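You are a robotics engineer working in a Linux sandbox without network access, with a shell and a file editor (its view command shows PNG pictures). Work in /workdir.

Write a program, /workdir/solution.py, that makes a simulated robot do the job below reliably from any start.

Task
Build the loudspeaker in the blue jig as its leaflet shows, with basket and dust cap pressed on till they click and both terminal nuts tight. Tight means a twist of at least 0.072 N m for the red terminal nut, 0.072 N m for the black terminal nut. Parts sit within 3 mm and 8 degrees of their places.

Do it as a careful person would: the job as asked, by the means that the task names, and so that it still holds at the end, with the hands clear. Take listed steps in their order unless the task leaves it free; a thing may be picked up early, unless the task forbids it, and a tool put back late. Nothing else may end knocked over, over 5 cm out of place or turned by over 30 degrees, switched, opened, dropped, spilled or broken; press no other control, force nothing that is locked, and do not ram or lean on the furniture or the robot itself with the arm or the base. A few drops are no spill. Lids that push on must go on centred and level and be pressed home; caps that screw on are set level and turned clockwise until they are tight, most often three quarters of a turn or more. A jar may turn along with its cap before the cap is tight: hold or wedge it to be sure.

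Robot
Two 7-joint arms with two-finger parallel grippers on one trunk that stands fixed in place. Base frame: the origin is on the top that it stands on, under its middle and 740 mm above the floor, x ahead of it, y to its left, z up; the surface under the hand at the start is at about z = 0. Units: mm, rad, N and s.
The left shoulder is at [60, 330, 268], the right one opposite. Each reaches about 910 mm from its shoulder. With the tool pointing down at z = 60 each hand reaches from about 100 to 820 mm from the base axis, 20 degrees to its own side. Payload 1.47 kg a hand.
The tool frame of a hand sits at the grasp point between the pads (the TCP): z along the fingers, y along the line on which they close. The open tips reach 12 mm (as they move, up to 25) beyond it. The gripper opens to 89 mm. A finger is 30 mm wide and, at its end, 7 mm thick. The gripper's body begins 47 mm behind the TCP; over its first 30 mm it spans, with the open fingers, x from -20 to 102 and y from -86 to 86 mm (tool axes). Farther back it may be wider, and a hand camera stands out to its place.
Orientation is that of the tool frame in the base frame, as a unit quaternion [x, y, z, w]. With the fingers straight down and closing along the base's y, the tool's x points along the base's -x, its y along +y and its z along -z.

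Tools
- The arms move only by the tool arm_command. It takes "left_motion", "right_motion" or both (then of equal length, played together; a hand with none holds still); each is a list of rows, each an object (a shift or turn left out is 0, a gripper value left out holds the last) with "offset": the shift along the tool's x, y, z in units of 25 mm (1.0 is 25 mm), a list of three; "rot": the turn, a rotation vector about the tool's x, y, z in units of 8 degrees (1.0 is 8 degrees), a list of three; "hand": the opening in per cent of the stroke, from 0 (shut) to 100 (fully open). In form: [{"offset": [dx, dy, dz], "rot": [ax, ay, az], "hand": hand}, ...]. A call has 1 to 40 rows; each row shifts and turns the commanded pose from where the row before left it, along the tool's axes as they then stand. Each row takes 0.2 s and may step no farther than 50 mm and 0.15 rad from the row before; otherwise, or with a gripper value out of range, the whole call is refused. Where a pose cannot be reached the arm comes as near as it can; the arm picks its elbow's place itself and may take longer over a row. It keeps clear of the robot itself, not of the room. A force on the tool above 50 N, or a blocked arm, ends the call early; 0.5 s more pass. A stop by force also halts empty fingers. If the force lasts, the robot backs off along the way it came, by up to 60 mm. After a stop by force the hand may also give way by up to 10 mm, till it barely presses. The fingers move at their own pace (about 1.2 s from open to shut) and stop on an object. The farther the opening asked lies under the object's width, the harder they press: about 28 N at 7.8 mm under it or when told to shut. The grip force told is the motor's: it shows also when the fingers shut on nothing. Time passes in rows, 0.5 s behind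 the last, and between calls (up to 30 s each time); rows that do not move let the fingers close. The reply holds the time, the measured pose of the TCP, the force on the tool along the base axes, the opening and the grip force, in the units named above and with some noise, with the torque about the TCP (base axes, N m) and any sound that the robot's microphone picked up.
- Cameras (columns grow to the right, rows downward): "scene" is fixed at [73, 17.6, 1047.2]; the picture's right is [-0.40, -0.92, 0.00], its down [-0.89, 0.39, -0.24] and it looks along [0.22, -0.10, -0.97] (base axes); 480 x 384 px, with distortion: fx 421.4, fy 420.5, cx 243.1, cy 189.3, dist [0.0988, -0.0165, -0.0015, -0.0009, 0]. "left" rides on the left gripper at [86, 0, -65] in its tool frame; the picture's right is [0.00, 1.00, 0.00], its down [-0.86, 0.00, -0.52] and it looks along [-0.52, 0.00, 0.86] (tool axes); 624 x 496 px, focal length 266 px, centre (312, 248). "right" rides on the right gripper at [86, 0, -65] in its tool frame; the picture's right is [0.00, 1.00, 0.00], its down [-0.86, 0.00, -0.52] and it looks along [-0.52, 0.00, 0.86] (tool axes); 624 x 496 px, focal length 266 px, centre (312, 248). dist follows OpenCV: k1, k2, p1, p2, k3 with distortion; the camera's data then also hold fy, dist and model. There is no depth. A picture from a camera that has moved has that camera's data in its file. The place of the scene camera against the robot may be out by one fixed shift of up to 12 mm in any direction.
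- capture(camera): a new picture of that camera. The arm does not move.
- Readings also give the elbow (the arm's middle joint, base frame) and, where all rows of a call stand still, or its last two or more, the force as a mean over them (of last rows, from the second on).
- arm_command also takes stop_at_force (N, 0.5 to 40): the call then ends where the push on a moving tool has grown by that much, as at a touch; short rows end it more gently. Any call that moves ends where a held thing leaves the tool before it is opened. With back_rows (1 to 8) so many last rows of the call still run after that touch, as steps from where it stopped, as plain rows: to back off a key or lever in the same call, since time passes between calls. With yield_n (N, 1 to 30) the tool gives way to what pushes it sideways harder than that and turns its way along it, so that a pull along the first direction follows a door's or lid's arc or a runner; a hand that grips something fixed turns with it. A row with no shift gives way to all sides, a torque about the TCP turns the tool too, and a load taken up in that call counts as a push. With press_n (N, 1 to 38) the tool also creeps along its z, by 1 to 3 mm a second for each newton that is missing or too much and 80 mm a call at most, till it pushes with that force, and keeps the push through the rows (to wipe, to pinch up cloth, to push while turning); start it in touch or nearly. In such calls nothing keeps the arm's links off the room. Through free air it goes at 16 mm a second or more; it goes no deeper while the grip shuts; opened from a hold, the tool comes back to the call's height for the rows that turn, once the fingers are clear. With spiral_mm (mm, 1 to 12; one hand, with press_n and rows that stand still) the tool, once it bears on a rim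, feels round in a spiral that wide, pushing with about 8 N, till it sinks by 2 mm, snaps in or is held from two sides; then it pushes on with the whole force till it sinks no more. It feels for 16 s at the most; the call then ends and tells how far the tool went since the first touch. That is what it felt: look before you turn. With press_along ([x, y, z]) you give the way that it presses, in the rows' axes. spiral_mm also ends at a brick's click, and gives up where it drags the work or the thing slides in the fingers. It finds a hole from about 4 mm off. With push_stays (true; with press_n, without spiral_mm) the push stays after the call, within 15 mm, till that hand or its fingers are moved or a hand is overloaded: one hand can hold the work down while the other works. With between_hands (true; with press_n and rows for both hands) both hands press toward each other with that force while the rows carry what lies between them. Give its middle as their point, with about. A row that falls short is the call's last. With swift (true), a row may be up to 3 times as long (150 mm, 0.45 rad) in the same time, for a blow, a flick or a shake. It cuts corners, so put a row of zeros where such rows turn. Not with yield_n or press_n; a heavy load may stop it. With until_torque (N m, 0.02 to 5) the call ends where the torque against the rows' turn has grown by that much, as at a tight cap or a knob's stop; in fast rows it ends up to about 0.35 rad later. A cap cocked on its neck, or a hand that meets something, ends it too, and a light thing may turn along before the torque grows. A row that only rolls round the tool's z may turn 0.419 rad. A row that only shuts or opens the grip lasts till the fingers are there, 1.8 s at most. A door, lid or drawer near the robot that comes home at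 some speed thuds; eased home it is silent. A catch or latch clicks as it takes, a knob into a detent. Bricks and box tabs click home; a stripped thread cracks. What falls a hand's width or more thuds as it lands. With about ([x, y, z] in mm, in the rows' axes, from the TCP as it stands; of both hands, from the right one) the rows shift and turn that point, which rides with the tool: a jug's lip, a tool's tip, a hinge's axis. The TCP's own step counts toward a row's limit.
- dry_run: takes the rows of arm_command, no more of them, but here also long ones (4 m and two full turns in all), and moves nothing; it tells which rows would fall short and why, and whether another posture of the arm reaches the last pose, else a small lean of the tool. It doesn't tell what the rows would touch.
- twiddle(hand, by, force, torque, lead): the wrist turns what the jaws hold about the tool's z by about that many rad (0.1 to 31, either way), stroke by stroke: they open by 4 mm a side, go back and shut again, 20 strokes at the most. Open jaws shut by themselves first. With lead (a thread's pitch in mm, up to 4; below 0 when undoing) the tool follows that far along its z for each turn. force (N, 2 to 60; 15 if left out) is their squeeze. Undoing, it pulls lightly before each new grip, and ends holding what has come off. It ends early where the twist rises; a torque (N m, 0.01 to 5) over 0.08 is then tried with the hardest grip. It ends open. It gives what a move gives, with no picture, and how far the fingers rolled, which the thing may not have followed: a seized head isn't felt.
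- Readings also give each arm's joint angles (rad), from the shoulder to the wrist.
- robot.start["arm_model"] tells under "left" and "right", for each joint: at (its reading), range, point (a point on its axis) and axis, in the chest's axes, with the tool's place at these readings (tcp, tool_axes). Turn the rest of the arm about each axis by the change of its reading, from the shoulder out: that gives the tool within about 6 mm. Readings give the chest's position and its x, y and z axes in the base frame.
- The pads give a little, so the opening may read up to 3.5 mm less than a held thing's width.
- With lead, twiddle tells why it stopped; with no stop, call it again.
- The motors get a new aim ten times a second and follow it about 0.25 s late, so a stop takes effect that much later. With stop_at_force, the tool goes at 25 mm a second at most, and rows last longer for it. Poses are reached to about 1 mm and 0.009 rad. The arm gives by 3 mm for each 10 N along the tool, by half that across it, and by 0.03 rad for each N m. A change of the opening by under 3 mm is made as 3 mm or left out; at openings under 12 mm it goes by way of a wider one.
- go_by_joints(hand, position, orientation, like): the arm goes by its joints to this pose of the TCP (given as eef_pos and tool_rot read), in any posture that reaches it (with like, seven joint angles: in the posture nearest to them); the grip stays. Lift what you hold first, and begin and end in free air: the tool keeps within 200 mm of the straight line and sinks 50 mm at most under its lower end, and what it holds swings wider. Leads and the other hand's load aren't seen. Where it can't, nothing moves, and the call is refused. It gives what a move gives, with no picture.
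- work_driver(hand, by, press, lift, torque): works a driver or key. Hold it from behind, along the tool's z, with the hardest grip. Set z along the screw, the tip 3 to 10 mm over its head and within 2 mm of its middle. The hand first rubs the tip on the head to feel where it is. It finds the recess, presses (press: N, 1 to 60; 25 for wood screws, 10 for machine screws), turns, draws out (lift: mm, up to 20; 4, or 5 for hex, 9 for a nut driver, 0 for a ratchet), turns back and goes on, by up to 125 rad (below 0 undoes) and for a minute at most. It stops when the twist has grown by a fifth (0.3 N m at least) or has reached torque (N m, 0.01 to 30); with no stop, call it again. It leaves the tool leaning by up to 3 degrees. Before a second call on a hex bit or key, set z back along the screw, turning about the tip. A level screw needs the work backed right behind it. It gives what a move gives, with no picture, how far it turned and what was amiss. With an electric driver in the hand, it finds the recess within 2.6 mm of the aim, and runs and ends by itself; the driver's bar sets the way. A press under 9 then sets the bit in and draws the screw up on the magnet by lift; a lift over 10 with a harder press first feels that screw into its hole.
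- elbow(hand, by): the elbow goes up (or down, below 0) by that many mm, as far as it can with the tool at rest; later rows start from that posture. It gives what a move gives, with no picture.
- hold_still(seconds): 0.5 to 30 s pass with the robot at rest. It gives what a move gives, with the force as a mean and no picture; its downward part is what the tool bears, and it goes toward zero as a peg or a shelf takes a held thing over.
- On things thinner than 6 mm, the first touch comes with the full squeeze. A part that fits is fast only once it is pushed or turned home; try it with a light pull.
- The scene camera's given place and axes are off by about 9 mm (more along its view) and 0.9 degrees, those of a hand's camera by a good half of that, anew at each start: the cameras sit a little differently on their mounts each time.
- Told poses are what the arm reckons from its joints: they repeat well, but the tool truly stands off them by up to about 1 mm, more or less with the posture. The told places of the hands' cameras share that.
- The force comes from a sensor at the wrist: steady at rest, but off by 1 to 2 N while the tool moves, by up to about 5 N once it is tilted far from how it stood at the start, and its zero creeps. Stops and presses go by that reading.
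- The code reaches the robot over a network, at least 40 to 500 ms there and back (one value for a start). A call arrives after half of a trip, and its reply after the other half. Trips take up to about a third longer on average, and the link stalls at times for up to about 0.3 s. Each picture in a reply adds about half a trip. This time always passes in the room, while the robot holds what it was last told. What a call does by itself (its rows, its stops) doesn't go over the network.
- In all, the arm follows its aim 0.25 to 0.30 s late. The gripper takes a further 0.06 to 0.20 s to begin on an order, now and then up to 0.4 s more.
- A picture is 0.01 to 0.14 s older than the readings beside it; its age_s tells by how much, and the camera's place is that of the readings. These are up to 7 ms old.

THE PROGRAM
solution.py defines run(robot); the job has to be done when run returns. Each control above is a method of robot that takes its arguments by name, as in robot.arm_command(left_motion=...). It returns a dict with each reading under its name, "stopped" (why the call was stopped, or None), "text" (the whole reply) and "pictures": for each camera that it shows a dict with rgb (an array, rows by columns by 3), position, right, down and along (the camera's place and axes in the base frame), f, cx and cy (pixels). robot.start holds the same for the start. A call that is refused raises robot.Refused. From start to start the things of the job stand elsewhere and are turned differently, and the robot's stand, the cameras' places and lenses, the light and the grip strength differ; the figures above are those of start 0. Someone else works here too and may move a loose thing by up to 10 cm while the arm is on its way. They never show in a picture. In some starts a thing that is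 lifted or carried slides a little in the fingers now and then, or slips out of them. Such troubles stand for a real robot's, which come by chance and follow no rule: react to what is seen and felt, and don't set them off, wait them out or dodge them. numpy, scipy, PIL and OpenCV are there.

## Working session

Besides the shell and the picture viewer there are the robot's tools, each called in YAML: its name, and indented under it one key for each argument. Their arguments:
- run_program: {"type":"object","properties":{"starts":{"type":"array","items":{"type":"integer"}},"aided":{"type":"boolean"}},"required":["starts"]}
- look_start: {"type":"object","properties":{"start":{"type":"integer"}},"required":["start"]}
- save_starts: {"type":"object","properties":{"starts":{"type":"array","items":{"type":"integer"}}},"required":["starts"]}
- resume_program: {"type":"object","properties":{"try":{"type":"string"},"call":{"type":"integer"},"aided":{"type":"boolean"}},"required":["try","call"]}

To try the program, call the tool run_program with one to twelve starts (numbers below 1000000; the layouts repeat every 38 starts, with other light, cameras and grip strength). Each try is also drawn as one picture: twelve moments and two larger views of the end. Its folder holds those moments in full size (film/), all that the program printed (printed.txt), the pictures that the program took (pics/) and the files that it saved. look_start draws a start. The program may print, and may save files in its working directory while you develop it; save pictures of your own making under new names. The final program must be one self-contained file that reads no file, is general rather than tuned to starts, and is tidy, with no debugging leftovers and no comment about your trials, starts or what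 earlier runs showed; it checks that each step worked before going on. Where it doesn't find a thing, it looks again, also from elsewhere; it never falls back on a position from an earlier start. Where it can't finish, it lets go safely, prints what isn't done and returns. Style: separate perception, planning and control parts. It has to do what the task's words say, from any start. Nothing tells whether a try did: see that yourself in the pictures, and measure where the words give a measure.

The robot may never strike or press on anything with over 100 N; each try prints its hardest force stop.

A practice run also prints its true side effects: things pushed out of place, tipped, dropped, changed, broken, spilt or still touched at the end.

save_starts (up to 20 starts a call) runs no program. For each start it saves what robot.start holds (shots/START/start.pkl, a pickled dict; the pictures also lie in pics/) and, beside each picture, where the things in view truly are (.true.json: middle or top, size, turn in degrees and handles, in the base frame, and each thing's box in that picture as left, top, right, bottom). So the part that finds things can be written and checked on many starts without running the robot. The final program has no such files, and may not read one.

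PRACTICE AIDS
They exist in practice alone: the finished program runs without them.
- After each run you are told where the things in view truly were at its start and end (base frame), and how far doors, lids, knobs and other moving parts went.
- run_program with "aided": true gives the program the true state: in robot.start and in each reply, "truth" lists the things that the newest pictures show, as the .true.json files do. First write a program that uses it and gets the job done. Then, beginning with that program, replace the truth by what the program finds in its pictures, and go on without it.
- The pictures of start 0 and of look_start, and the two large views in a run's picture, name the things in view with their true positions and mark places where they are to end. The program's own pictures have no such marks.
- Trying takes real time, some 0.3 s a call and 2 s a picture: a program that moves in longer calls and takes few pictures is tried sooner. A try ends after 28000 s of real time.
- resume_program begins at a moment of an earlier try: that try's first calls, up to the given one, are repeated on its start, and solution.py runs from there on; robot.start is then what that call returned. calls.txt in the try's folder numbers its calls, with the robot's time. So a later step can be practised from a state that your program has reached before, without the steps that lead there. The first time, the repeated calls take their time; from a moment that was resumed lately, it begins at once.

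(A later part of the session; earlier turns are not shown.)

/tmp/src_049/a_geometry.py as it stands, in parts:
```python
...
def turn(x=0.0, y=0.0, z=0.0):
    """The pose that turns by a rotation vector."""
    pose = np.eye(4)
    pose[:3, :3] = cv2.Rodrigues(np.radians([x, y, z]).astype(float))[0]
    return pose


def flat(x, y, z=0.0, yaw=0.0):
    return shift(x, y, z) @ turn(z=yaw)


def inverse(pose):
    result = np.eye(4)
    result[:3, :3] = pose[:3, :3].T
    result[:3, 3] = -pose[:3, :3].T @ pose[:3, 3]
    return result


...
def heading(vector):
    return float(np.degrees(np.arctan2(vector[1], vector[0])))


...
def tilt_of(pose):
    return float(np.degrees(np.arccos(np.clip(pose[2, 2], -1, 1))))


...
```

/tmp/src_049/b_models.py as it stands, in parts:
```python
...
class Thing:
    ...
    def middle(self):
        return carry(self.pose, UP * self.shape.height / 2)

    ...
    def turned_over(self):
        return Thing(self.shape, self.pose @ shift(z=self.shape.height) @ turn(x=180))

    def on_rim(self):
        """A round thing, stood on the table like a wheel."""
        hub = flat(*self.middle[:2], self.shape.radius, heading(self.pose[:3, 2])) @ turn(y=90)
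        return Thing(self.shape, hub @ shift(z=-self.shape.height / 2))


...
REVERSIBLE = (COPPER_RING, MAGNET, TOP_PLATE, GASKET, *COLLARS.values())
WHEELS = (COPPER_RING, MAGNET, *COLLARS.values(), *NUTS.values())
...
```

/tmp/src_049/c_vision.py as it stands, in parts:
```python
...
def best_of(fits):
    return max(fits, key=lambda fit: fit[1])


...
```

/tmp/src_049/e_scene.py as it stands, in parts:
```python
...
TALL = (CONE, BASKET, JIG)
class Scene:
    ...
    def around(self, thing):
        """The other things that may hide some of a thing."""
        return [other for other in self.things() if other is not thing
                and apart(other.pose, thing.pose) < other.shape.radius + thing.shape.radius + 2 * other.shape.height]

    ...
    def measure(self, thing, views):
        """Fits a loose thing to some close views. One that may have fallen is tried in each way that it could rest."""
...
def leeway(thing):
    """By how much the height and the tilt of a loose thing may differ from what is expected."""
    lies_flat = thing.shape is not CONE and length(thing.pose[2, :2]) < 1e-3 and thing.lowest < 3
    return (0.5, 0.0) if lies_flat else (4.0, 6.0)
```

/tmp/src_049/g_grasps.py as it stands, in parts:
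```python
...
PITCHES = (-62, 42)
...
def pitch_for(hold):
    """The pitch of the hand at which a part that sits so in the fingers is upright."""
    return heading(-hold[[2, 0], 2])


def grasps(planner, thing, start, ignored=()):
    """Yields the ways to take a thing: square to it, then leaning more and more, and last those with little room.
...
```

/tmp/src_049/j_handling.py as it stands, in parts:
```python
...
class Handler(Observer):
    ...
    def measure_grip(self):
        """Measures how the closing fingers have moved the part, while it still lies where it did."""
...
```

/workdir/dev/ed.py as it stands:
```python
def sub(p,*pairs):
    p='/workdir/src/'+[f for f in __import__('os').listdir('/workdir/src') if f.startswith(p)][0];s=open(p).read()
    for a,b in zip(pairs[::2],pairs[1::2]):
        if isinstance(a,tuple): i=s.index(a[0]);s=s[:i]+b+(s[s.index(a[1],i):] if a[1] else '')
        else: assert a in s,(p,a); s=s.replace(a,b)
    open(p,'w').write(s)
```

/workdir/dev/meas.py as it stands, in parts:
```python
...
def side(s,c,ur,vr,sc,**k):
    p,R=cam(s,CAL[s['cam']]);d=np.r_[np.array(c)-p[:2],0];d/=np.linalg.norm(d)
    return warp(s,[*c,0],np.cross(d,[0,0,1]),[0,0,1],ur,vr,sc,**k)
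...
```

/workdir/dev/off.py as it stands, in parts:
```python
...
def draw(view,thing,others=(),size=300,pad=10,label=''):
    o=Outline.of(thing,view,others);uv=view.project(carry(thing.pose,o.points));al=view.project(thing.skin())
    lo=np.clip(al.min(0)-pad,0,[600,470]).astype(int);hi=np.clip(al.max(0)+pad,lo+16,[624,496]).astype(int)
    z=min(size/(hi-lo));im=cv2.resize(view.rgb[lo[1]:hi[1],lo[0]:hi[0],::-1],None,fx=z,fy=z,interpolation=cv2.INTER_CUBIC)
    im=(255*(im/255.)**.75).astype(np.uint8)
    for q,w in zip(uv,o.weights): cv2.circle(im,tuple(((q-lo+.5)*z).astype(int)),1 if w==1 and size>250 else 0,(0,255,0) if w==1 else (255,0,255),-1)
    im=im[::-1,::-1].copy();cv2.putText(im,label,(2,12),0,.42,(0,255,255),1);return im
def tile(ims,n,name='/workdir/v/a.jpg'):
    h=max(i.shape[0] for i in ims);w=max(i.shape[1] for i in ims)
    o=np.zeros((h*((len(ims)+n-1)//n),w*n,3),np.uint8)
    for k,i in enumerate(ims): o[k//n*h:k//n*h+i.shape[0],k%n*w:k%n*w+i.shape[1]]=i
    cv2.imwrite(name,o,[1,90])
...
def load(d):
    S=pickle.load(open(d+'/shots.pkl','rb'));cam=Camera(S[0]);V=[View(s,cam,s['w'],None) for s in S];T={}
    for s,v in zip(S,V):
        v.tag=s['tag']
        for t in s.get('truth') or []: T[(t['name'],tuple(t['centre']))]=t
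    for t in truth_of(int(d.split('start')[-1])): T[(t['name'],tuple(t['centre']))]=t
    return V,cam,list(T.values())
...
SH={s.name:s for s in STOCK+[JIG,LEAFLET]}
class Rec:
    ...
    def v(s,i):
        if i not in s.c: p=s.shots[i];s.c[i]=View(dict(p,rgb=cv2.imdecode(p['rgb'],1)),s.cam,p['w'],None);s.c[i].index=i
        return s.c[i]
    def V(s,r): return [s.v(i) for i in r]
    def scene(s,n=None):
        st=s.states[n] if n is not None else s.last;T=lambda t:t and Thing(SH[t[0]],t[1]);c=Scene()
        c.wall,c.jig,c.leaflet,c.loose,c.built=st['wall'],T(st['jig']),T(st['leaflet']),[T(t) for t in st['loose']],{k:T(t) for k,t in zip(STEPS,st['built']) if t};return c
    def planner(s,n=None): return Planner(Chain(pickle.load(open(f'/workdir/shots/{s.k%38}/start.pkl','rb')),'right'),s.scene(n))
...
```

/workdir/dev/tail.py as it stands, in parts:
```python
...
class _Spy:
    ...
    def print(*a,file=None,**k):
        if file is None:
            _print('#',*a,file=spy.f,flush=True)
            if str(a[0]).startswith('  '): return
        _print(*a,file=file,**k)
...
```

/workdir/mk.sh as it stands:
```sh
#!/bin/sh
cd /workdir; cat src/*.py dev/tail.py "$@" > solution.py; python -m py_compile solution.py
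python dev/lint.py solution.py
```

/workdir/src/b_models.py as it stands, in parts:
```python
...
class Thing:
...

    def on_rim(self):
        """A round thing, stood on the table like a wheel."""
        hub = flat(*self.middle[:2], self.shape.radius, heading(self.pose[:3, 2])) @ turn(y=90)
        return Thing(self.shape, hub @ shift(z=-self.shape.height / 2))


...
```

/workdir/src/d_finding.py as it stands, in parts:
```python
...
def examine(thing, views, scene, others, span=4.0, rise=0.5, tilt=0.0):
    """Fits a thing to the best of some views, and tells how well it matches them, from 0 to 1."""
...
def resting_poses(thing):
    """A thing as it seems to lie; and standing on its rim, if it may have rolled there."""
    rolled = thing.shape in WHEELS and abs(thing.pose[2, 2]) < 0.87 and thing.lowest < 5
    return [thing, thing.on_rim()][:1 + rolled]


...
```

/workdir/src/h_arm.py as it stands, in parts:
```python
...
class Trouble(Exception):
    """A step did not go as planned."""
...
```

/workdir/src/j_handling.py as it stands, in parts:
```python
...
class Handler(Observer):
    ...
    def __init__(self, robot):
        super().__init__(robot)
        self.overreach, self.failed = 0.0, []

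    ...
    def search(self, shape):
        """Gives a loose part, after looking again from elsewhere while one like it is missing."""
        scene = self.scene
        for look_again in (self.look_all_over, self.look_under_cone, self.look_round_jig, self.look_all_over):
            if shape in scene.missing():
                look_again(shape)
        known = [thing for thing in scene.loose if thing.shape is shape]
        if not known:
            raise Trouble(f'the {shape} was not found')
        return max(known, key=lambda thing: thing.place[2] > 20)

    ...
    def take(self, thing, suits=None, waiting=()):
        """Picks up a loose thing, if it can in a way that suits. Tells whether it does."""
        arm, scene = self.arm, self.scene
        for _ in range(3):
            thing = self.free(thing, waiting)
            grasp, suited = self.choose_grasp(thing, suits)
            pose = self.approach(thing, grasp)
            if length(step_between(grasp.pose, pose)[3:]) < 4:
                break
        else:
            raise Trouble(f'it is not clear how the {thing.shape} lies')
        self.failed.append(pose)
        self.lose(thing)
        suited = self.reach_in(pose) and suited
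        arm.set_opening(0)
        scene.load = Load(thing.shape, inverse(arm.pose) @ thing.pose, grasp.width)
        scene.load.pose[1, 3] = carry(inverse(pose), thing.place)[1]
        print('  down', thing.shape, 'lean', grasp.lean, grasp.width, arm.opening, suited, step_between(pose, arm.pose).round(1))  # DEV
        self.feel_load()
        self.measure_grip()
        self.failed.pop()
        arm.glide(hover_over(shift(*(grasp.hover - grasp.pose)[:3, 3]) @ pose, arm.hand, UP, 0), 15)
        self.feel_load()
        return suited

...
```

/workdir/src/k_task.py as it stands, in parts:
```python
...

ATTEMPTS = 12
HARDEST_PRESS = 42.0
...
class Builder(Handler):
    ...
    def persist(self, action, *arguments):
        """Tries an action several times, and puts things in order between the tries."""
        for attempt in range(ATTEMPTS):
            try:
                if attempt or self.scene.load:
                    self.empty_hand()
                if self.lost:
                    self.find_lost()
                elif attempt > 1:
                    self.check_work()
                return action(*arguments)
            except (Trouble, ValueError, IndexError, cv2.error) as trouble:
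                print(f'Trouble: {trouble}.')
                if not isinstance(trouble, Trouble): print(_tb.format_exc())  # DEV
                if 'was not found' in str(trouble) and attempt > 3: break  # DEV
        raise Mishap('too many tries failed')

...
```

```bash
cd /workdir && ./pr 049_start134 150 | awk '/--- black collar/{p=1} p' | tail -n +61; ./lg 049_start134 305 318 330; grep -E '^(30[89]|31[0-4]) ' runs/049_start134/log.txt | grep -oE '\[[-0-9., ]{35,}\] \[' | head
```

```text
found black collar [201 -409 0.] 0 0.64
locate black collar [-0.9 -0.2 0.2] [200.3 -409.5 0.2] 0.54
Trouble: the black collar is not where it was.
found black collar [201 -410 0] 0 0.62
--- black collar 1274.5 630
locate black collar [-0.6 0.7 0.2] [200 -409.8 0.2] 0.54
Trouble: the black collar is not where it was.
found black collar [200 -411 0] 0 0.59
--- black collar 1311.4 655
locate black collar [-0.3 1 0.1] [199.3 -409.9 0.1] 0.57
down black collar lean 16 15 16.3 False [0.4 -0.2 -0.1 0 -0.1 -0.1]
grip [-1.5 0.4 0.4] 0.5
load 16.3 [-0.8 -0.3 -2.2 3.5 -7.1 -1] 1.7
aside [317 -405 29.] 8 [0.3 0.2 0 0.2 -0.1 0]
found black collar [319 -413 0] 0 0.65
locate black collar [3.8 1.7 0.1] [322.6 -411.1 0.1] 0.55
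Trouble: the black collar is not where it was.
Giving up: too many tries failed.
found black collar [320 -413 0] 0 0.65
Not done: black collar, red collar, red nut, black nut, spider, cone, dust cap, gasket segment, gasket segment, gasket segment, gasket segment
305 gj {,'position': [-37.05,-399.46,392.02]} -> 553.8 [-36.9,-399.5,392.6] [0.4,-0.4,-0.1] [0.08,0.08,0.0] 0.0 21.9 []
306 gj {,'position': [15.33,-354.81,559.66]} -> 555.5 [15.3,-354.3,560.2] [0.3,-0.4,0.0] [0.07,0.07,-0.01] 0.0 21.7 []
307 gj {,'position': [50.42,-379.31,559.66]} -> 557.3 [50.3,-379.0,559.6] [0.2,-0.4,0.0] [0.09,0.05,-0.01] 0.0 21.9 []
308 gj {,'position': [91.76,-368.21,559.66]} -> 559.1 [91.2,-368.0,559.6] [0.1,-0.5,0.0] [0.09,0.03,0.0] 0.0 22.0 []
309 gj {,'position': [109.87,-329.42,559.67]} -> 560.9 [109.8,-329.4,559.6] [0.3,-0.5,0.0] [0.09,0.07,0.0] 0.0 21.9 []
310 gj {,'position': [250.38,-222.14,438.11]} -> 562.5 [250.6,-222.4,438.2] [0.4,-0.2,0.0] [0.05,0.07,0.01] 0.0 21.7 []
311 gj {,'position': [349.13,-259.4,267.2]} -> 564.1 [348.9,-259.6,267.0] [0.4,-0.4,0.0] [0.07,0.08,0.02] 0.0 21.7 []
312 gj {,'position': [325.84,-231.89,234.61]} -> 565.4 [325.7,-231.7,234.8] [0.4,-0.6,0.0] [0.09,0.08,0.01] 0.0 22.1 []
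313 gj {,'position': [291.13,-241.23,154.46]} -> 566.8 [291.1,-241.4,153.7] [0.5,0.0,-0.1] [0.03,0.09,0.03] 0.0 22.3 []
314 gj {,'position': [235.04,-300.54,78.27]} -> 568.2 [234.6,-300.8,77.9] [0.6,-0.5,0.0] [0.07,0.08,-0.04] 0.0 22.4 []
315 gj {,'position': [203.42,-406.64,79.82]} -> 569.6 [203.1,-406.7,79.8] [0.3,-0.4,0.0] [0.05,0.06,-0.08] 0.0 21.8 []
#   locate black collar [  97.8 -406.8   -0.1] 0.99
# Drawing the black collar into the open.
318 ac {(4,{[0.056,0.002,0.977],}),'stop_at_force': 5.0} -> 575.2 [118.6,-406.0,40.7] [0.8,-0.5,-0.2] [0.06,0.09,-0.09] 0.0 21.8 ["right hand out of reach,approached as far as the arm can: row 4 (row 4: the arm would meet the robot's body; short by 5.0 mm and 0.0 rad)",]
[-0.895, -0.902, 0.002, 1.6, 0.0, 2.403, 1.892] [
[-0.072, -0.902, 0.007, 1.599, 0.012, 2.402, 2.566] [
[-0.248, -1.023, 0.291, 2.155, 0.312, 1.794, 2.74] [
[-0.483, -1.154, 0.578, 2.721, 0.621, 1.178, 2.862] [
[-0.14, -0.724, 0.162, 2.66, 0.52, 1.267, 2.793] [
[0.237, -0.283, -0.274, 2.599, 0.396, 1.339, 2.74] [
[0.618, 0.147, -0.719, 2.539, 0.278, 1.417, 2.681] [
```

```bash
cd /workdir && sed -n '1,235p' src/f_planning.py
```

```text
# ======================================================================================
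# Planning: postures and routes that keep clear
# ======================================================================================

SAFE_HEIGHT = 88.0
JOINT_COSTS = np.array([1, 2, 1, 1, 1, 1, 0.25])


class Chain:
    """The kinematics of one arm. A posture is a row of seven joint angles."""

    # Balls that cover the right arm, with all joints at zero: link, x, y, z from the shoulder, radius.
    BALLS = np.array([(0, 0, 0, 0, 55), (1, 0, 75, 0, 58), (1, 0, 80, 55, 52), (1, 0, 65, 115, 52),
                      (1, 0, 5, 160, 55), (2, 10, 0, 230, 52), (2, 52, 15, 293, 60), (3, 52, -68, 293, 62),
                      (3, 25, -85, 345, 48), (3, -5, -75, 400, 50), (3, -25, -10, 440, 55), (4, -25, 0, 510, 48),
                      (4, -25, -50, 570, 48), (4, -25, -50, 635, 52), (5, -25, 0, 635, 52),
                      (5, -101, 0, 640, 54), (5, -101, 0, 700, 44)], float)
    # Balls for the room that the robot keeps between its foot (link -1) or shoulder and its wrist or hand.
    GUARDS = np.array([(-1, 17, 0, -203, 65), (-1, -26, 0, -203, 64), (0, 2, 5, -129, 63), (0, 13, -3, -75, 51),
                       (0, 10, -14, 4, 55), (1, -3, 49, 9, 67), (1, -2, 75, 30, 63), (1, 1, 64, 116, 54),
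                       (4, -19, -3, 509, 60), (4, -25, -34, 570, 41), (4, -24, -47, 634, 52), (5, -28, 1, 651, 54),
                       (5, -101, 0, 640, 54), (6, -99, -7, 748, 45), (6, -102, -9, 790, 49), (6, -102, 19, 786, 40),
                       (6, -193, 0, 800, 24), (6, -68, 1, 781, 33)], float)

    def __init__(self, start, side):
        model, chest = start['arm_model'][side], np.array(start['chest position'])
        self.axes, self.points = unit(np.array(model['axis'])), model['point'] + chest
        self.read_at = np.array(model['at'])
        self.low, self.high = np.array(model['range']).T + [[0.03], [-0.03]]
        self.twists = np.zeros((7, 4, 4))
        self.twists[:, :3, :3] = np.cross(np.eye(3), self.axes[:, None])
        self.twists[:, :3, 3] = np.cross(self.points, self.axes)
        self.tool = shift(*model['tcp'] + chest)
        self.tool[:3, :3] = Rotation.from_matrix(np.transpose(model['tool_axes'])).as_matrix()
        self.shoulder = self.points[0]
        self.from_zero = np.linalg.inv(self.links(np.zeros((1, 7)))[0]) @ shift(*self.shoulder)

    def links(self, postures):
        """For each posture, how each link has moved from where the arm's model was read."""
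        angles = (postures - self.read_at)[..., None, None]
        links = np.eye(4) + np.sin(angles) * self.twists + (1 - np.cos(angles)) * (self.twists @ self.twists)
        for joint in range(1, 7):
            links[:, joint] = links[:, joint - 1] @ links[:, joint]
        return links

    def tools(self, postures):
        return self.links(postures)[:, 6] @ self.tool

    def balls(self, postures, table):
        """For each posture, where the balls of a table are. Those of link 7 are given in the tool frame."""
        links, foot = self.links(postures), np.tile(shift(*self.shoulder), (len(postures), 1, 1, 1))
        links = np.hstack([links @ self.from_zero, links[:, 6:] @ self.tool, foot])[:, table[:, 0].astype(int)]
        return np.einsum('nbij,bj->nbi', links[..., :3, :3], table[:, 1:4]) + links[..., :3, 3]

    def self_clearance(self, postures, fingers=()):
        """For each posture, how much nearer to itself the arm would go, with some balls for its fingers."""
        table = np.vstack([self.GUARDS, *fingers])
        balls, radii, outer = self.balls(postures, table), table[:, 4], table[:, 0] > 1
        gaps = length(balls[:, outer, None] - balls[:, None, ~outer]) - radii[~outer]
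        return (gaps.min(2) - radii[outer]).min(1)

    def cramped(self, postures):
        """For each posture, whether a joint is near the end of its range."""
        return np.minimum(postures - self.low, self.high - postures).min(1) < 0.13

    def postures(self, poses, swivel=0.0):
        """The posture for each pose of the tool, with the elbow leaning left by an angle; and which are reached."""
        x, y = (poses[:, :2, 3] - 250 * poses[:, :2, 2] - self.shoulder[:2]).T
        postures = np.tile([0.0, 0.0, 0.0, 2.0, 0.0, 1.0, 0.0], (len(poses), 1))
        postures[:, 0] = np.arctan2(y, x) * self.axes[0, 2]
        rolled = np.swapaxes(self.tools(postures), 1, 2)[:, :3, :3] @ poses[:, :3, :3]
        postures[:, 6] = np.arctan2(rolled[:, 1, 0], rolled[:, 0, 0]) * self.axes[0, 2]
        return self.follow(postures, poses, [0] * 8 + [swivel] * 18, 0.3)

    def follow(self, postures, poses, swivels=(None,) * 18, stride=0.12):
        """Leads postures to poses of the tool, stride by stride. Gives the postures and which poses are reached.

        Where no swivel is asked of the elbow, the joints turn as little as they can, as they do on a straight move.
        """
        for swivel in swivels:
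            links = self.links(postures)
            tools, turns = links[:, 6] @ self.tool, links[..., :3, :3]
            axes, points = (np.einsum('njab,jb->nja', turns, vectors) for vectors in (self.axes, self.points))
            errors = np.c_[(poses - tools)[:, :3, 3] / 300,
                           Rotation.from_matrix(poses[:, :3, :3] @ np.swapaxes(tools[:, :3, :3], 1, 2)).as_rotvec()]
            slopes = np.dstack([np.cross(axes, tools[:, None, :3, 3] - points - links[..., :3, 3]) / 300, axes])
            if swivel is not None:
                errors = np.c_[errors, -np.sin(np.radians(swivel)) - axes[:, 3, 2]]
                slopes = np.dstack([slopes, np.cross(axes, axes[:, 3:4])[..., 2] * (np.arange(7) < 3)])
            steps = np.linalg.solve(slopes @ np.swapaxes(slopes, 1, 2) + 1e-3 * np.eye(7), slopes @ errors[..., None])
            postures = postures + steps[..., 0] / np.maximum(np.abs(steps).max(1) / stride, 1)
        postures = np.radians(wrap(np.degrees(postures)))
        return postures, (np.abs(errors) < 3e-3).all(1) & ((postures > self.low) & (postures < self.high)).all(1)


class Hand:
    """The room that the hand takes up at some opening, with what it holds (a thing in the tool frame)."""

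    def __init__(self, opening, load=None):
        self.opening, self.boxes = opening, finger_boxes(opening) + HAND_BODY
        self.bulk = np.vstack([box.skin(100.0) for box in self.boxes[4:]])
        self.skin = np.vstack([box.skin(16.0) for box in self.boxes])
        self.guards = [(7, 0, side * (opening / 2 + out), tip_reach(opening) - back, radius)
                       for out, back, radius in ((0, 14, 25), (14, 47, 18), (38, 71, 21)) for side in (1, -1)]
        if load:
            self.boxes.append(Box('', *load.shape.bounds, load.pose))
            self.skin = np.vstack([self.skin, load.skin()[::9]])

    def lowest(self, pose):
        return carry(pose, self.skin)[:, 2].min()

    def cuts(self, pose, thing):
        """Whether the hand, at a pose, takes up some of the room of a thing."""
        skin = carry(inverse(pose), thing.skin())
        return min(box.distance(skin).min() for box in self.boxes) < -1


class Planner:
    """Tells how clear of the scene the arm is, and finds its routes."""

    SWIVELS = (0, 15, 30, 45, 60, -20)
    LINK_MARGIN = 10.0
    TRAVEL_MARGIN = 18.0
    SHORT_SWING, LONG_SWING = 0.5, 0.9
    DRAWN_IN = (-0.4, 0, 2.75, 0, 0.9), (-1.1, 0, 2.6, 0, 1.65), (-0.9, 0, 1.6, 0, 2.4), (-0.3, 0, 0.6, 0, 0.6)

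    def __init__(self, chain, scene):
        self.chain, self.scene = chain, scene

    def furniture_clearance(self, postures):
        """For each posture, the distance of the arm's links to the room."""
        balls, radii = self.chain.balls(postures, Chain.BALLS), Chain.BALLS[:, 4]
        return np.min([(block.distance(balls) - radii).min(1) for block in self.scene.furniture()], 0)

    def link_clearance(self, postures, margin=LINK_MARGIN):
        """For each posture, by how much the arm's links keep their distance from the room and from each other."""
        return np.minimum(self.furniture_clearance(postures) - margin, self.chain.self_clearance(postures))

    def postures(self, paths, tight=False):
        """For each short path of the tool: its postures, with the elbow as upright as is safe; and if it has any.

        In a tight place the links give up most of their margin.
        """
        paths = np.asarray(paths)
        chosen, gaps = np.zeros(paths.shape[:2] + (7,)), np.zeros(len(paths))
        for swivel in self.SWIVELS:
            open_ = np.flatnonzero(gaps < 20)
            if len(open_):
                stages = [self.chain.postures(paths[open_, 0], swivel)]
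                for poses in np.swapaxes(paths[open_, 1:], 0, 1):
                    stages.append(self.chain.follow(stages[-1][0], poses))
                gap = np.min([self.link_clearance(postures, 1.0 if tight else self.LINK_MARGIN) * reached
                              for postures, reached in stages], 0)
                better = gap > 1.1 * gaps[open_]
                chosen[open_[better]] = np.stack([postures for postures, _ in stages], 1)[better]
                gaps[open_[better]] = gap[better]
        return chosen, gaps > 0

    def room_clearance(self, postures, hand):
        """For each posture, the hand's distance to the room and to the robot itself."""
        tools = self.chain.tools(postures)
        skin, bulk = (points @ np.swapaxes(tools[:, :3, :3], 1, 2) + tools[:, None, :3, 3]
                      for points in (hand.skin, hand.bulk))
        gaps = [bulk[..., 2], *(block.distance(skin) for block in [*self.scene.furniture(), RIGHT_FOOT, RIGHT_COLUMN])]
        return np.min([self.chain.self_clearance(postures, hand.guards), *(gap.min(1) for gap in gaps)], 0)

    def thing_clearance(self, tools, hand, ignored=()):
        """The least distance of the hand, in any of some poses, to the things on the table.

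        The hand's body gives the work in the jig a wider berth.
        """
        least = 100.0
        for thing in self.scene.things():
            berth = 0 if thing in self.scene.loose else 6
            for tool in tools if thing not in ignored else ():
                back, size = inverse(tool), np.hypot(thing.shape.radius, thing.shape.height / 2)
                middle = carry(back, thing.middle)
                if length(middle) < size + 200:
                    boxes = [box for box in hand.boxes if box.distance(middle) - size < min(least, 25)]
                    skin = carry(back @ thing.pose, thing.shape.skin) if boxes else None
                    least = min([least] + [box.distance(skin).min() - berth * (box in HAND_BODY) for box in boxes])
        return least

    def clearance(self, postures, hand, ignored=()):
        return min(self.room_clearance(postures, hand).min(),
                   self.thing_clearance(self.chain.tools(postures), hand, ignored))

    def route(self, start, goal, hand, barred=None):
        """The postures to pass on a clear way from one posture to another, not starting with a barred one; or None."""
        stops = [start, goal]
        for detours in self.detours(start, goal):
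            stops += [stop for stop in detours if self.clearance(stop[None], hand) > 0]
            route = self.route_among(np.array(stops), hand, barred)
            if route:
                return route
        return None

    def detours(self, start, goal):
        """Yields lists of postures to go by: none, some above either end, and some in which the arm can turn round."""
        yield []
        ends = self.chain.tools(np.array([start, goal]))
        inward = (self.chain.shoulder + [290, 70, 0] - ends[:, :3, 3]) * [1, 1, 0]
        postures, found = self.postures([[shift(*share * way + rise * UP) @ end] for end, way in zip(ends, inward)
                                         for share, rise in grid((0, 0.3, 1), (35, 90, 170))])
        yield postures[found, 0]
        yield [np.r_[slew, bends, roll] for bends in (start[1:6], goal[1:6], *self.DRAWN_IN)
               for slew, roll in grid((start[0], goal[0], 0), (start[6], goal[6]))]

    def route_among(self, stops, hand, barred):
        """The shortest clear route from the first of some postures to the second, by way of any others; or None."""
        margins = np.full(len(stops), self.TRAVEL_MARGIN)
        margins[:2] = np.minimum(margins[:2], [self.clearance(stops[[end]], hand) - 1.5 for end in (0, 1)])
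        slack = min(self.link_clearance(stops[:2]).min() - 3, -2)
        places = self.chain.tools(stops)[:, :3, 3]
        costs = length(places[:, None] - places) + 60 * length(stops[:, None] - stops) + 80
        if barred is not None:
            costs[0] *= [length(self.swings(stops[0], stop)[0] - barred) > 0.05 for stop in stops]
        passed = set()
        while True:
            before, path = dijkstra(costs, indices=0, return_predecessors=True)[1], [1]
            if before[1] < 0:
                return None
            while path[0] != 0:
                path.insert(0, before[path[0]])
            legs = list(zip(path, path[1:]))
            for a, b in [leg for leg in legs if leg not in passed]:
                swept = np.linspace(stops[a], stops[b], int(costs[a, b] / 14))
                if self.link_clearance(swept).min() < slack or self.clearance(swept, hand) < margins[[a, b]].min():
                    costs[a, b] = 0
                    break
                passed.add((a, b))
            else:
                return [posture for a, b in legs for posture in self.swings(stops[a], stops[b])]

    def sidestep(self, posture, hand):
```

```bash
cd /workdir && cat src/e_scene.py; sed -n '/^def refine/,/^def arc_offset/p' src/c_vision.py; grep -n "def levelled" -A10 src/*.py | cut -d- -f3-
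```

```text
STOCK = [POLE_PLATE, COPPER_RING, MAGNET, TOP_PLATE, BASKET, *COLLARS.values(), *NUTS.values(), SPIDER, CONE,
         DUST_CAP, *[GASKET] * 4, CONE_STAND]
TALL = (CONE, BASKET, JIG)


class Scene:
    """What is known of the room and of the things in it: those that lie loose, are built in (by step) or are held."""

    TABLE_BACK, KIT_WIDTH = -50.0, 800.0

    def __init__(self):
        self.wall, self.jig, self.leaflet = -1100.0, None, None
        self.loose, self.built, self.load = [], {}, None
        self.disturbed = set()

    @property
    def front(self):
        """The x of the wall ahead, which the leaflet stands against."""
        return self.leaflet.place[0] + 205 if self.leaflet else 630.0

    def area(self, middle=None, reach=0.0):
        """Two corners of the table that the kit lies on, or of the part of it round a place."""
        corners = np.array([[self.TABLE_BACK, self.wall], [self.front, self.wall + self.KIT_WIDTH]])
        if middle is None:
            return corners
        return np.clip([middle[:2] - reach, middle[:2] + reach], corners[0], corners[1] + [0, 100])

    def furniture(self, wary=True):
        """What the arm must keep off. Until the leaflet is found, being wary adds all places where it might stand."""
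        blocks = [Box('wall', (-1000, -2000, -100), (2000, self.wall, 2000)),
                  Box('wall', (self.front, -2000, -100), (2000, 2000, 2000)), *LEFT_ARM_PARKED, *MAST]
        if self.leaflet:
            pose, half = self.leaflet.pose, 211
        elif wary:
            pose, half = shift(self.jig.place[0] + 130 if self.jig else 400), 1500
        else:
            return blocks
        return [*blocks, Box('paper', (-1, -half, -200), (328, half, 2), pose @ turn(y=-54))]

    def in_sight(self, sight, points):
        """Whether neither the fingers, nor the room, nor the robot's base hide some points."""
        seen = sight.shows(points, 2)
        for block in self.furniture(wary=False) + [RIGHT_COLUMN, RIGHT_FOOT]:
            seen[seen] = ~block.hides(sight.eye, points[seen], 0)
        return seen

    def things(self):
        return [thing for thing in [self.jig, *self.parts()] if thing]

    def parts(self):
        return [*self.built.values(), *self.loose]

    def around(self, thing):
        """The other things that may hide some of a thing."""
        return [other for other in self.things() if other is not thing
                and apart(other.pose, thing.pose) < other.shape.radius + thing.shape.radius + 2 * other.shape.height]

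    def overhanging(self, thing, floor):
        """The loose things that reach over a thing, above some height."""
        plan = cKDTree(thing.skin()[:, :2])
        return [other for other in self.loose if other is not thing and other.shape is not CONE_STAND
                and (plan.query(other.skin()[other.skin()[:, 2] > floor, :2])[0] < 4).any()]

    def missing(self):
        return list(Counter(STOCK) - Counter(thing.shape for thing in [*self.parts(), self.load] if thing))

    def forget_moved(self, views, kept=None):
        """Forgets the loose things that some new views no longer show in their places, and gives them."""
        moved = []
        for thing in [thing for thing in self.loose if thing is not kept]:
            others = self.around(thing)
            near = [view for view in best_views(thing, views, self, others, 2) if length(view.eye - thing.middle) < 360]
            if near and paint_match(thing, near, others) < 0.5 and examine(thing, near, self, others)[1] < 0.3:
                print('  forget', thing.shape, thing.place.round())  # DEV
                NOTE('forget', thing, near, others)  # DEV
                self.loose.remove(thing)
                moved.append(thing)
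        return moved

    def discover(self, views, area):
        """Looks in some views for the things that are missing; first for those that may hide others."""
        for tall in (True, False):
            shapes = [shape for shape in self.missing() if (shape in TALL) == tall]
            if not shapes:
                continue
            chart = Chart(views, self, *area, [thing for thing in self.things() if thing.shape in (CONE, BASKET)])
            matches = []
            for shape in shapes:
                count = 3 + 2 * STOCK.count(shape)
                for thing in cone_candidates(chart, self) if shape is CONE else chart.candidates(shape, count):
                    hiders = [other for other in self.around(thing) if other.shape in TALL]
                    matches.append(examine(thing, views, self, hiders, 4, *leeway(thing)))
            self.admit(matches)

    def discover_stray(self, shape, views, area, guesses=()):
        """Looks in some views for a part that has fallen: at some likely poses, and then anywhere in an area."""
        for candidates in ([Thing(shape, pose) for pose in guesses], stray_candidates(shape, views, self, area)):
            if shape in self.missing():
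                self.admit([examine(thing, views, self, self.around(thing), 3, 3, 12) for thing in candidates])

    def measure(self, thing, views):
        """Fits a loose thing to some close views. One that may have fallen is tried in each way that it could rest."""
        guesses = resting_poses(thing)
        if thing.shape in self.disturbed and thing.shape not in (*REVERSIBLE, *TALL):
            guesses += [guess.turned_over() for guess in guesses]
        fits = [examine(guess, views, self, self.around(thing), 4, *leeway(guess)) for guess in guesses]
        if len(fits) > 1: print('  either way', *[np.round([tilt_of(t.pose), t.lowest, m], 2) for t, m in fits])  # DEV
        return max(fits, key=lambda fit: plausibility(*fit, views, self.around(thing)))

    def has_room_for(self, thing):
        blocks = [*self.furniture(wary=False), RIGHT_FOOT, RIGHT_COLUMN]
        return (all((block.distance(thing.skin()) < -3).mean() < 0.15 for block in blocks)
                and thing.lowest > -9 and not any(map(thing.overlaps, self.parts())))

    def admit(self, matches):
        """Takes in the missing things that match the pictures best."""
        for thing, match in sorted(matches, key=lambda pair: -pair[1]):
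            if match > GOOD_MATCH and thing.shape in self.missing() and self.has_room_for(thing):
                self.loose.append(simplest(thing))
                print('  found', thing.shape, thing.place.round(), round(tilt_of(thing.pose)), round(match, 2))  # DEV


def simplest(thing):
    """The same thing: top up if its faces are alike, with its y level if it is round, and flat if it nearly is."""
    if thing.shape in REVERSIBLE and thing.pose[2, 2] < 0:
        thing = thing.turned_over()
    thing = Thing(thing.shape, thing.pose @ turn(z=thing.shape.round * heading(thing.pose[2])))
    level = Thing(thing.shape, flat(*thing.middle[:2], 0, 0 if thing.shape.round else yaw_of(thing.pose)))
    if thing.shape is CONE or length(thing.pose[2, :2]) > 0.14 or thing.highest > thing.shape.height + 2.5:
        return thing
    return level if thing.pose[2, 2] > 0 else level.turned_over()


def levelled(thing, height):
    """The pose of a nearly upright thing, if it is known to stand level at some height."""
    return flat(*thing.middle[:2], height, yaw_of(thing.pose))


def leeway(thing):
    """By how much the height and the tilt of a loose thing may differ from what is expected."""
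    lies_flat = thing.shape is not CONE and length(thing.pose[2, :2]) < 1e-3 and thing.lowest < 3
    return (0.5, 0.0) if lies_flat else (4.0, 6.0)


def refine(thing, views, others=(), span=0.0, rise=0.5, tilt=0.0, reaches=(3, 2, 1.5, 1.5)):
    """Fits a thing to some views. Gives the fitted thing and the share of its outline that they bear out.

    Span is how far to search sideways; rise and tilt are how much its height and its tilt may be out.
    """
    outlines, turnable = outlines_of(thing, views, others), not thing.shape.round or abs(thing.pose[2, 2]) < 0.7
    if outlines and span:
        turns = np.degrees(np.linspace(-span, span, 7) / 60) if turnable else [0]
        thing = Thing(thing.shape, search(outlines, thing.pose, span, max(1.0, span / 7), turns))
        outlines = outlines_of(thing, views, others) if span > 4 else outlines
    if not outlines:
        return thing, 0.0

    def fit_from(start):
        step = settle(outlines, lambda values: [nudged(start, values)] * len(outlines),
                      [3, 3, rise, tilt, tilt, 4 * turnable], reaches)
        supports = [outline.support(nudged(start, step)) for outline in outlines]
        return Thing(thing.shape, nudged(start, step)), np.average(supports, weights=[o.share for o in outlines])

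    fit = fit_from(thing.pose)
    if thing.shape is GASKET and span:
        fit = fit_from(fit[0].pose @ along_arc(arc_offset(fit[0], [outline.view for outline in outlines], others)))
    return fit


def along_top(angles):
    """Points along the middle of a gasket segment's top face."""
    return GASKET_RADIUS * (toward(angles) - toward(0.0)) + (GASKET.height - 0.5) * UP


def alike_in_tint(view, points, typical):
    """How much each of some points has the same tint, in a view, as the typical ones among them."""
    tints = sample(view.tints, view.project(points)) / [0.08, 0.08, 0.4]
    return np.exp(-length(tints - np.median(tints[typical], 0)) ** 2)


def arc_offset(gasket, views, others):
src/e_scene.py:134:def levelled(thing, height):
    """The pose of a nearly upright thing, if it is known to stand level at some height."""
    return flat(*thing.middle[:2], height, yaw_of(thing.pose))


def leeway(thing):
    """By how much the height and the tilt of a loose thing may differ from what is expected."""
    lies_flat = thing.shape is not CONE and length(thing.pose[2, :2]) < 1e-3 and thing.lowest < 3
    return (0.5, 0.0) if lies_flat else (4.0, 6.0)
```

```bash
cd /workdir && cat > /tmp/p.py <<'E'
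exec(open('/workdir/dev/ed.py').read())
sub('e_',
("        guesses = resting_poses(thing)\n","        if len(fits) > 1: print"),
"""        def fits_of(guesses):
            return [examine(guess, views, self, self.around(thing), 4, *leeway(guess)) for guess in guesses]

        fits, disturbed = fits_of(resting_poses(thing)), thing.shape in self.disturbed
        if disturbed and thing.shape not in (*REVERSIBLE, *TALL):
            fits += fits_of(guess.turned_over() for guess in resting_poses(thing))
        if disturbed and thing.shape in WHEELS and thing.lowest < 5 and best_of(fits)[1] < 0.8:
            fits += fits_of(thing.on_rim(side) for side in range(0, 360, 24))
""")
sub('b_',
('    def on_rim(self):',"        return Thing(self.shape, hub"),
'''    def on_rim(self, side):
        """A round thing, stood on the table like a wheel, with its top to some side."""
        hub = flat(*self.middle[:2], self.shape.radius, side) @ turn(y=90)
''')
sub('d_',"thing.on_rim()]","thing.on_rim(heading(thing.pose[:3, 2]))]")
sub('k_',"ATTEMPTS = 12","ATTEMPTS = 25")
E
python /tmp/p.py; cat > /tmp/a.py <<'E'
exec(open('/workdir/dev/off.py').read())
r=Rec('049_start134');ims=[]
N=[n for n in r.notes if n[0]=='locate' and n[1]=='black collar'][-4:]
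for tag,name,pose,vs,m,o in N:
    sc=r.scene(r.shots[vs[-1]]['call']-1);sc.disturbed.add(SH[name]);th=[t for t in sc.loose if t.shape is SH[name]][0]
    t0=time.time();import io
    with contextlib.redirect_stdout(io.StringIO()): f,mm=sc.measure(th,r.V(vs))
    print(f.middle,tilt_of(f.pose),heading(f.pose[:3,2]),mm,time.time()-t0)
    ims+=[draw(r.v(i),f,size=200) for i in vs]
    th.pose=f.pose;pl=r.planner();pl.scene=sc
    g=next(grasps(pl,th,r.last['q']),None);print(g and (g.lean,g.easy,g.width,pitch_for(inverse(g.pose)@th.pose)))
tile(ims,4)
E
python /tmp/a.py
```

```text
[ 200.81 -409.16    6.37] 89.66655691920336 -161.91907545651182 0.9252854988149106 0.571707010269165
(25, np.True_, 15, -115.0)
[ 200.79 -409.3     6.22] 89.38552051516596 -160.49324632470635 0.8811296230651069 0.5475075244903564
(16, np.True_, 15, -106.0)
[ 200.85 -409.5     6.25] 90.28418617832997 -161.68758110255465 0.9150954308849046 0.571303129196167
(25, np.True_, 15, -115.0)
[ 322.06 -410.96    5.98] 90.6787092632102 18.07966276287424 0.8857388316151202 0.6298458576202393
(0, np.True_, 15, -90.0)
```

View /workdir/v/a.jpg

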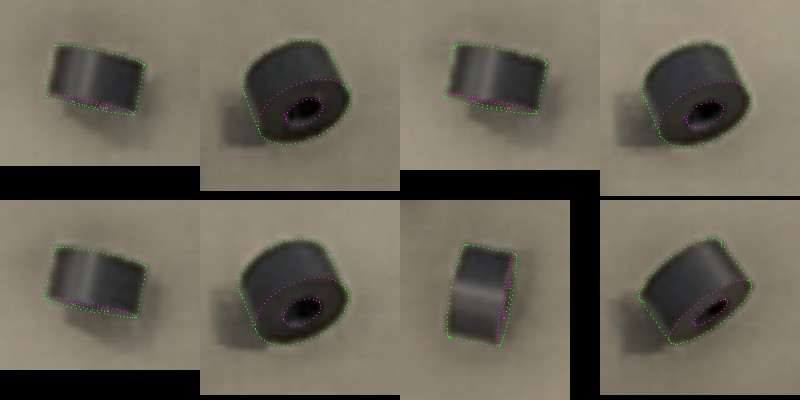

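```bash
cd /workdir && cat > /tmp/p.py <<'E'
exec(open('/workdir/dev/ed.py').read())
sub('j_',
"""        self.measure_grip()
        self.failed.pop()
""","""        self.measure_grip()
        self.failed.pop()
        if thing.shape in REVERSIBLE and abs(pitch_for(scene.load.pose) - np.mean(PITCHES)) > 90:
            scene.load.pose = scene.load.turned_over().pose
""",
"        self.overreach, self.failed = 0.0, []","        self.overreach, self.failed, self.vain_searches = 0.0, [], Counter()",
"""            raise Trouble(f'the {shape} was not found')
""","""            self.vain_searches[shape] += 1
            raise (Trouble if self.vain_searches[shape] < 5 else Mishap)(f'the {shape} was not found')
""")
sub('k_',"                if 'was not found' in str(trouble) and attempt > 3: break  # DEV\n","")
E
python /tmp/p.py; ./mk.sh
```

```text
(no output)
```

run_program:
  starts: [136,137,138,139,140,141,142,143,144,145,173]

```text
start 136: the program ran to its end; ended at 228 s after 183 calls; force stops 0; side effects: none; picture: runs/060_start136/film.png
truly, at the start (base frame, mm): pole plate middle [78.0, -150.0, 11.0], turned 47.0 degrees; copper ring middle [248.0, -151.0, 3.0], turned -119.0 degrees; ring magnet middle [172.0, -40.0, 6.0], turned -113.0 degrees; top plate middle [334.0, -129.0, 6.0], turned 77.0 degrees; black terminal collar middle [251.0, -551.0, 4.0], turned 43.0 degrees; yellow spider middle [248.0, -289.0, 4.0], turned 93.0 degrees; speaker cone middle [366.0, -426.0, 24.0], turned -160.0 degrees; gasket segment middle [413.0, -311.0, 5.0], turned 7.0 degrees; gasket segment middle [226.0, -381.0, 5.0], turned 83.0 degrees; gasket segment middle [485.0, -237.0, 5.0], turned -39.0 degrees; gasket segment middle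 [164.0, -317.0, 5.0], turned 77.0 degrees; speaker basket middle [420.0, 23.0, 29.0], turned -28.0 degrees; red terminal nut middle [268.0, -34.0, 6.0], turned 11.0 degrees; dust cap middle [612.0, -524.0, 7.0], turned -172.0 degrees; cone stand middle [490.0, -480.0, 12.0], turned -90.0 degrees; loudspeaker leaflet middle [639.0, -235.0, 133.0], turned -90.0 degrees
truly, at the end (base frame, mm): pole plate middle [78.0, -150.0, 11.0], turned 47.0 degrees; copper ring middle [248.0, -151.0, 3.0], turned -119.0 degrees; ring magnet middle [172.0, -40.0, 6.0], turned -113.0 degrees; top plate middle [334.0, -129.0, 6.0], turned 77.0 degrees; red terminal collar middle [132.0, -485.0, 4.0], turned 130.0 degrees; black terminal collar middle [251.0, -551.0, 4.0], turned 43.0 degrees; yellow spider middle [248.0, -289.0, 4.0], turned 93.0 degrees; speaker cone middle [366.0, -426.0, 24.0], turned -160.0 degrees; gasket segment middle [413.0, -311.0, 5.0], turned 7.0 degrees; gasket segment middle [226.0, -381.0, 5.0], turned 83.0 degrees; gasket segment middle [485.0, -237.0, 5.0], turned -39.0 degrees; gasket segment middle [164.0, -317.0, 5.0], turned 77.0 degrees; speaker basket middle [420.0, 23.0, 29.0], turned -28.0 degrees; red terminal nut middle [268.0, -34.0, 6.0], turned 11.0 degrees; black terminal nut middle [96.0, -403.0, 6.0], turned -39.0 degrees; dust cap middle [612.0, -524.0, 7.0], turned -172.0 degrees
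Trouble: a move was refused: row 1 steps farther than a row can; nothing moved.
Trouble: a move was refused: row 1 steps farther than a row can; nothing moved.
Trouble: a move was refused: row 1 steps farther than a row can; nothing moved.
Trouble: a move was refused: row 1 steps farther than a row can; nothing moved.
Trouble: a move was refused: row 1 steps farther than a row can; nothing moved.
Trouble: a move was refused: row 1 steps farther than a row can; nothing moved.
Trouble: a move was refused: row 1 steps farther than a row can; nothing moved.
Trouble: a move was refused: row 1 steps farther than a row can; nothing moved.
Trouble: a move was refused: row 1 steps farther than a row can; nothing moved.
Trouble: a move was refused: row 1 steps farther than a row can; nothing moved.
Trouble: a move was refused: row 1 steps farther than a row can; nothing moved.
Trouble: a move was refused: row 1 steps farther than a row can; nothing moved.
Trouble: a move was refused: row 1 steps farther than a row can; nothing moved.
Trouble: a move was refused: row 1 steps farther than a row can; nothing moved.
Trouble: a move was refused: row 1 steps farther than a row can; nothing moved.
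Trouble: a move was refused: row 1 steps farther than a row can; nothing moved.
Trouble: a move was refused: row 1 steps farther than a row can; nothing moved.
Trouble: a move was refused: row 1 steps farther than a row can; nothing moved.
Trouble: a move was refused: row 1 steps farther than a row can; nothing moved.
Trouble: a move was refused: row 1 steps farther than a row can; nothing moved.
Trouble: a move was refused: row 1 steps farther than a row can; nothing moved.
Trouble: a move was refused: row 1 steps farther than a row can; nothing moved.
Trouble: a move was refused: row 1 steps farther than a row can; nothing moved.
Trouble: a move was refused: row 1 steps farther than a row can; nothing moved.
Trouble: a move was refused: row 1 steps farther than a row can; nothing moved.
Giving up: too many tries failed.
Not done: pole plate, copper ring, ring magnet, top plate, basket, black collar, red collar, red nut, black nut, spider, cone, dust cap, gasket segment, gasket segment, gasket segment, gasket segment
cpu 30

start 137: the program ran to its end; ended at 199 s after 183 calls; force stops 0; side effects: none; picture: runs/060_start137/film.png
truly, at the start (base frame, mm): pole plate middle [104.0, -127.0, 11.0], turned 77.0 degrees; copper ring middle [171.0, -137.0, 3.0], turned -24.0 degrees; ring magnet middle [156.0, -218.0, 6.0], turned -8.0 degrees; top plate middle [226.0, 128.0, 6.0], turned 174.0 degrees; red terminal collar middle [212.0, -551.0, 4.0], turned 150.0 degrees; black terminal collar middle [308.0, -535.0, 4.0], turned 111.0 degrees; yellow spider middle [179.0, -415.0, 4.0], turned 84.0 degrees; speaker cone middle [451.0, -188.0, 24.0], turned -169.0 degrees; gasket segment middle [262.0, -397.0, 5.0], turned -77.0 degrees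; gasket segment middle [443.0, -349.0, 5.0], turned -160.0 degrees; gasket segment middle [236.0, -284.0, 5.0], turned -66.0 degrees; gasket segment middle [452.0, -415.0, 5.0], turned 0.0 degrees; speaker basket middle [421.0, 29.0, 29.0], turned -109.0 degrees; red terminal nut middle [335.0, -342.0, 6.0], turned 50.0 degrees; dust cap middle [246.0, -187.0, 7.0], turned 67.0 degrees; cone stand middle [490.0, -480.0, 12.0], turned -90.0 degrees
truly, at the end (base frame, mm): pole plate middle [104.0, -127.0, 11.0], turned 77.0 degrees; copper ring middle [171.0, -137.0, 3.0], turned -24.0 degrees; ring magnet middle [156.0, -218.0, 6.0], turned -8.0 degrees; top plate middle [226.0, 128.0, 6.0], turned 174.0 degrees; red terminal collar middle [212.0, -551.0, 4.0], turned 150.0 degrees; black terminal collar middle [308.0, -535.0, 4.0], turned 111.0 degrees; yellow spider middle [179.0, -415.0, 4.0], turned 84.0 degrees; speaker cone middle [451.0, -188.0, 24.0], turned -169.0 degrees; gasket segment middle [262.0, -397.0, 5.0], turned -77.0 degrees; gasket segment middle [443.0, -349.0, 5.0], turned -160.0 degrees; gasket segment middle [236.0, -284.0, 5.0], turned -66.0 degrees; gasket segment middle [452.0, -415.0, 5.0], turned 0.0 degrees; speaker basket middle [421.0, 29.0, 29.0], turned -109.0 degrees; red terminal nut middle [335.0, -342.0, 6.0], turned 50.0 degrees; black terminal nut middle [116.0, -424.0, 6.0], turned -35.0 degrees; dust cap middle [246.0, -187.0, 7.0], turned 67.0 degrees
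Trouble: a move was refused: row 1 steps farther than a row can; nothing moved.
Trouble: a move was refused: row 1 steps farther than a row can; nothing moved.
Trouble: a move was refused: row 1 steps farther than a row can; nothing moved.
Trouble: a move was refused: row 1 steps farther than a row can; nothing moved.
Trouble: a move was refused: row 1 steps farther than a row can; nothing moved.
Trouble: a move was refused: row 1 steps farther than a row can; nothing moved.
Trouble: a move was refused: row 1 steps farther than a row can; nothing moved.
Trouble: a move was refused: row 1 steps farther than a row can; nothing moved.
Trouble: a move was refused: row 1 steps farther than a row can; nothing moved.
Trouble: a move was refused: row 1 steps farther than a row can; nothing moved.
Trouble: a move was refused: row 1 steps farther than a row can; nothing moved.
Trouble: a move was refused: row 1 steps farther than a row can; nothing moved.
Trouble: a move was refused: row 1 steps farther than a row can; nothing moved.
Trouble: a move was refused: row 1 steps farther than a row can; nothing moved.
Trouble: a move was refused: row 1 steps farther than a row can; nothing moved.
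Trouble: a move was refused: row 1 steps farther than a row can; nothing moved.
Trouble: a move was refused: row 1 steps farther than a row can; nothing moved.
Trouble: a move was refused: row 1 steps farther than a row can; nothing moved.
Trouble: a move was refused: row 1 steps farther than a row can; nothing moved.
Trouble: a move was refused: row 1 steps farther than a row can; nothing moved.
Trouble: a move was refused: row 1 steps farther than a row can; nothing moved.
Trouble: a move was refused: row 1 steps farther than a row can; nothing moved.
Trouble: a move was refused: row 1 steps farther than a row can; nothing moved.
Trouble: a move was refused: row 1 steps farther than a row can; nothing moved.
Trouble: a move was refused: row 1 steps farther than a row can; nothing moved.
Giving up: too many tries failed.
Not done: pole plate, copper ring, ring magnet, top plate, basket, black collar, red collar, red nut, black nut, spider, cone, dust cap, gasket segment, gasket segment, gasket segment, gasket segment
cpu 30

start 138: the program ran to its end; ended at 198 s after 184 calls; force stops 0; side effects: none; picture: runs/060_start138/film.png
truly, at the start (base frame, mm): pole plate middle [332.0, -44.0, 11.0], turned -60.0 degrees; copper ring middle [232.0, 61.0, 3.0], turned -136.0 degrees; ring magnet middle [171.0, 139.0, 6.0], turned -37.0 degrees; top plate middle [261.0, -349.0, 6.0], turned 122.0 degrees; red terminal collar middle [425.0, -271.0, 4.0], turned 50.0 degrees; black terminal collar middle [316.0, -280.0, 4.0], turned -118.0 degrees; yellow spider middle [159.0, -177.0, 4.0], turned 135.0 degrees; speaker cone middle [372.0, -473.0, 25.0], turned -65.0 degrees; gasket segment middle [168.0, -248.0, 5.0], turned -1.0 degrees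; gasket segment middle [56.0, -244.0, 5.0], turned 176.0 degrees; gasket segment middle [457.0, -200.0, 5.0], turned 96.0 degrees; speaker basket middle [435.0, 133.0, 29.0], turned -65.0 degrees; red terminal nut middle [255.0, -73.0, 6.0], turned 27.0 degrees; black terminal nut middle [270.0, -423.0, 6.0], turned 74.0 degrees; dust cap middle [435.0, -55.0, 7.0], turned -1.0 degrees; cone stand middle [440.0, -430.0, 12.0], turned -90.0 degrees
truly, at the end (base frame, mm): pole plate middle [332.0, -44.0, 11.0], turned -60.0 degrees; copper ring middle [232.0, 61.0, 3.0], turned -136.0 degrees; ring magnet middle [171.0, 139.0, 6.0], turned -37.0 degrees; top plate middle [261.0, -349.0, 6.0], turned 122.0 degrees; red terminal collar middle [425.0, -271.0, 4.0], turned 50.0 degrees; black terminal collar middle [316.0, -280.0, 4.0], turned -118.0 degrees; yellow spider middle [159.0, -177.0, 4.0], turned 135.0 degrees; speaker cone middle [372.0, -473.0, 25.0], turned -65.0 degrees; gasket segment middle [88.0, -433.0, 5.0], turned 23.0 degrees; gasket segment middle [168.0, -248.0, 5.0], turned -1.0 degrees; gasket segment middle [56.0, -244.0, 5.0], turned 176.0 degrees; gasket segment middle [457.0, -200.0, 5.0], turned 96.0 degrees; speaker basket middle [435.0, 133.0, 29.0], turned -65.0 degrees; red terminal nut middle [255.0, -73.0, 6.0], turned 27.0 degrees; black terminal nut middle [270.0, -423.0, 6.0], turned 74.0 degrees; dust cap middle [435.0, -55.0, 7.0], turned -1.0 degrees
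Trouble: a move was refused: row 1 steps farther than a row can; nothing moved.
Trouble: a move was refused: row 1 steps farther than a row can; nothing moved.
Trouble: a move was refused: row 1 steps farther than a row can; nothing moved.
Trouble: a move was refused: row 1 steps farther than a row can; nothing moved.
Trouble: a move was refused: row 1 steps farther than a row can; nothing moved.
Trouble: a move was refused: row 1 steps farther than a row can; nothing moved.
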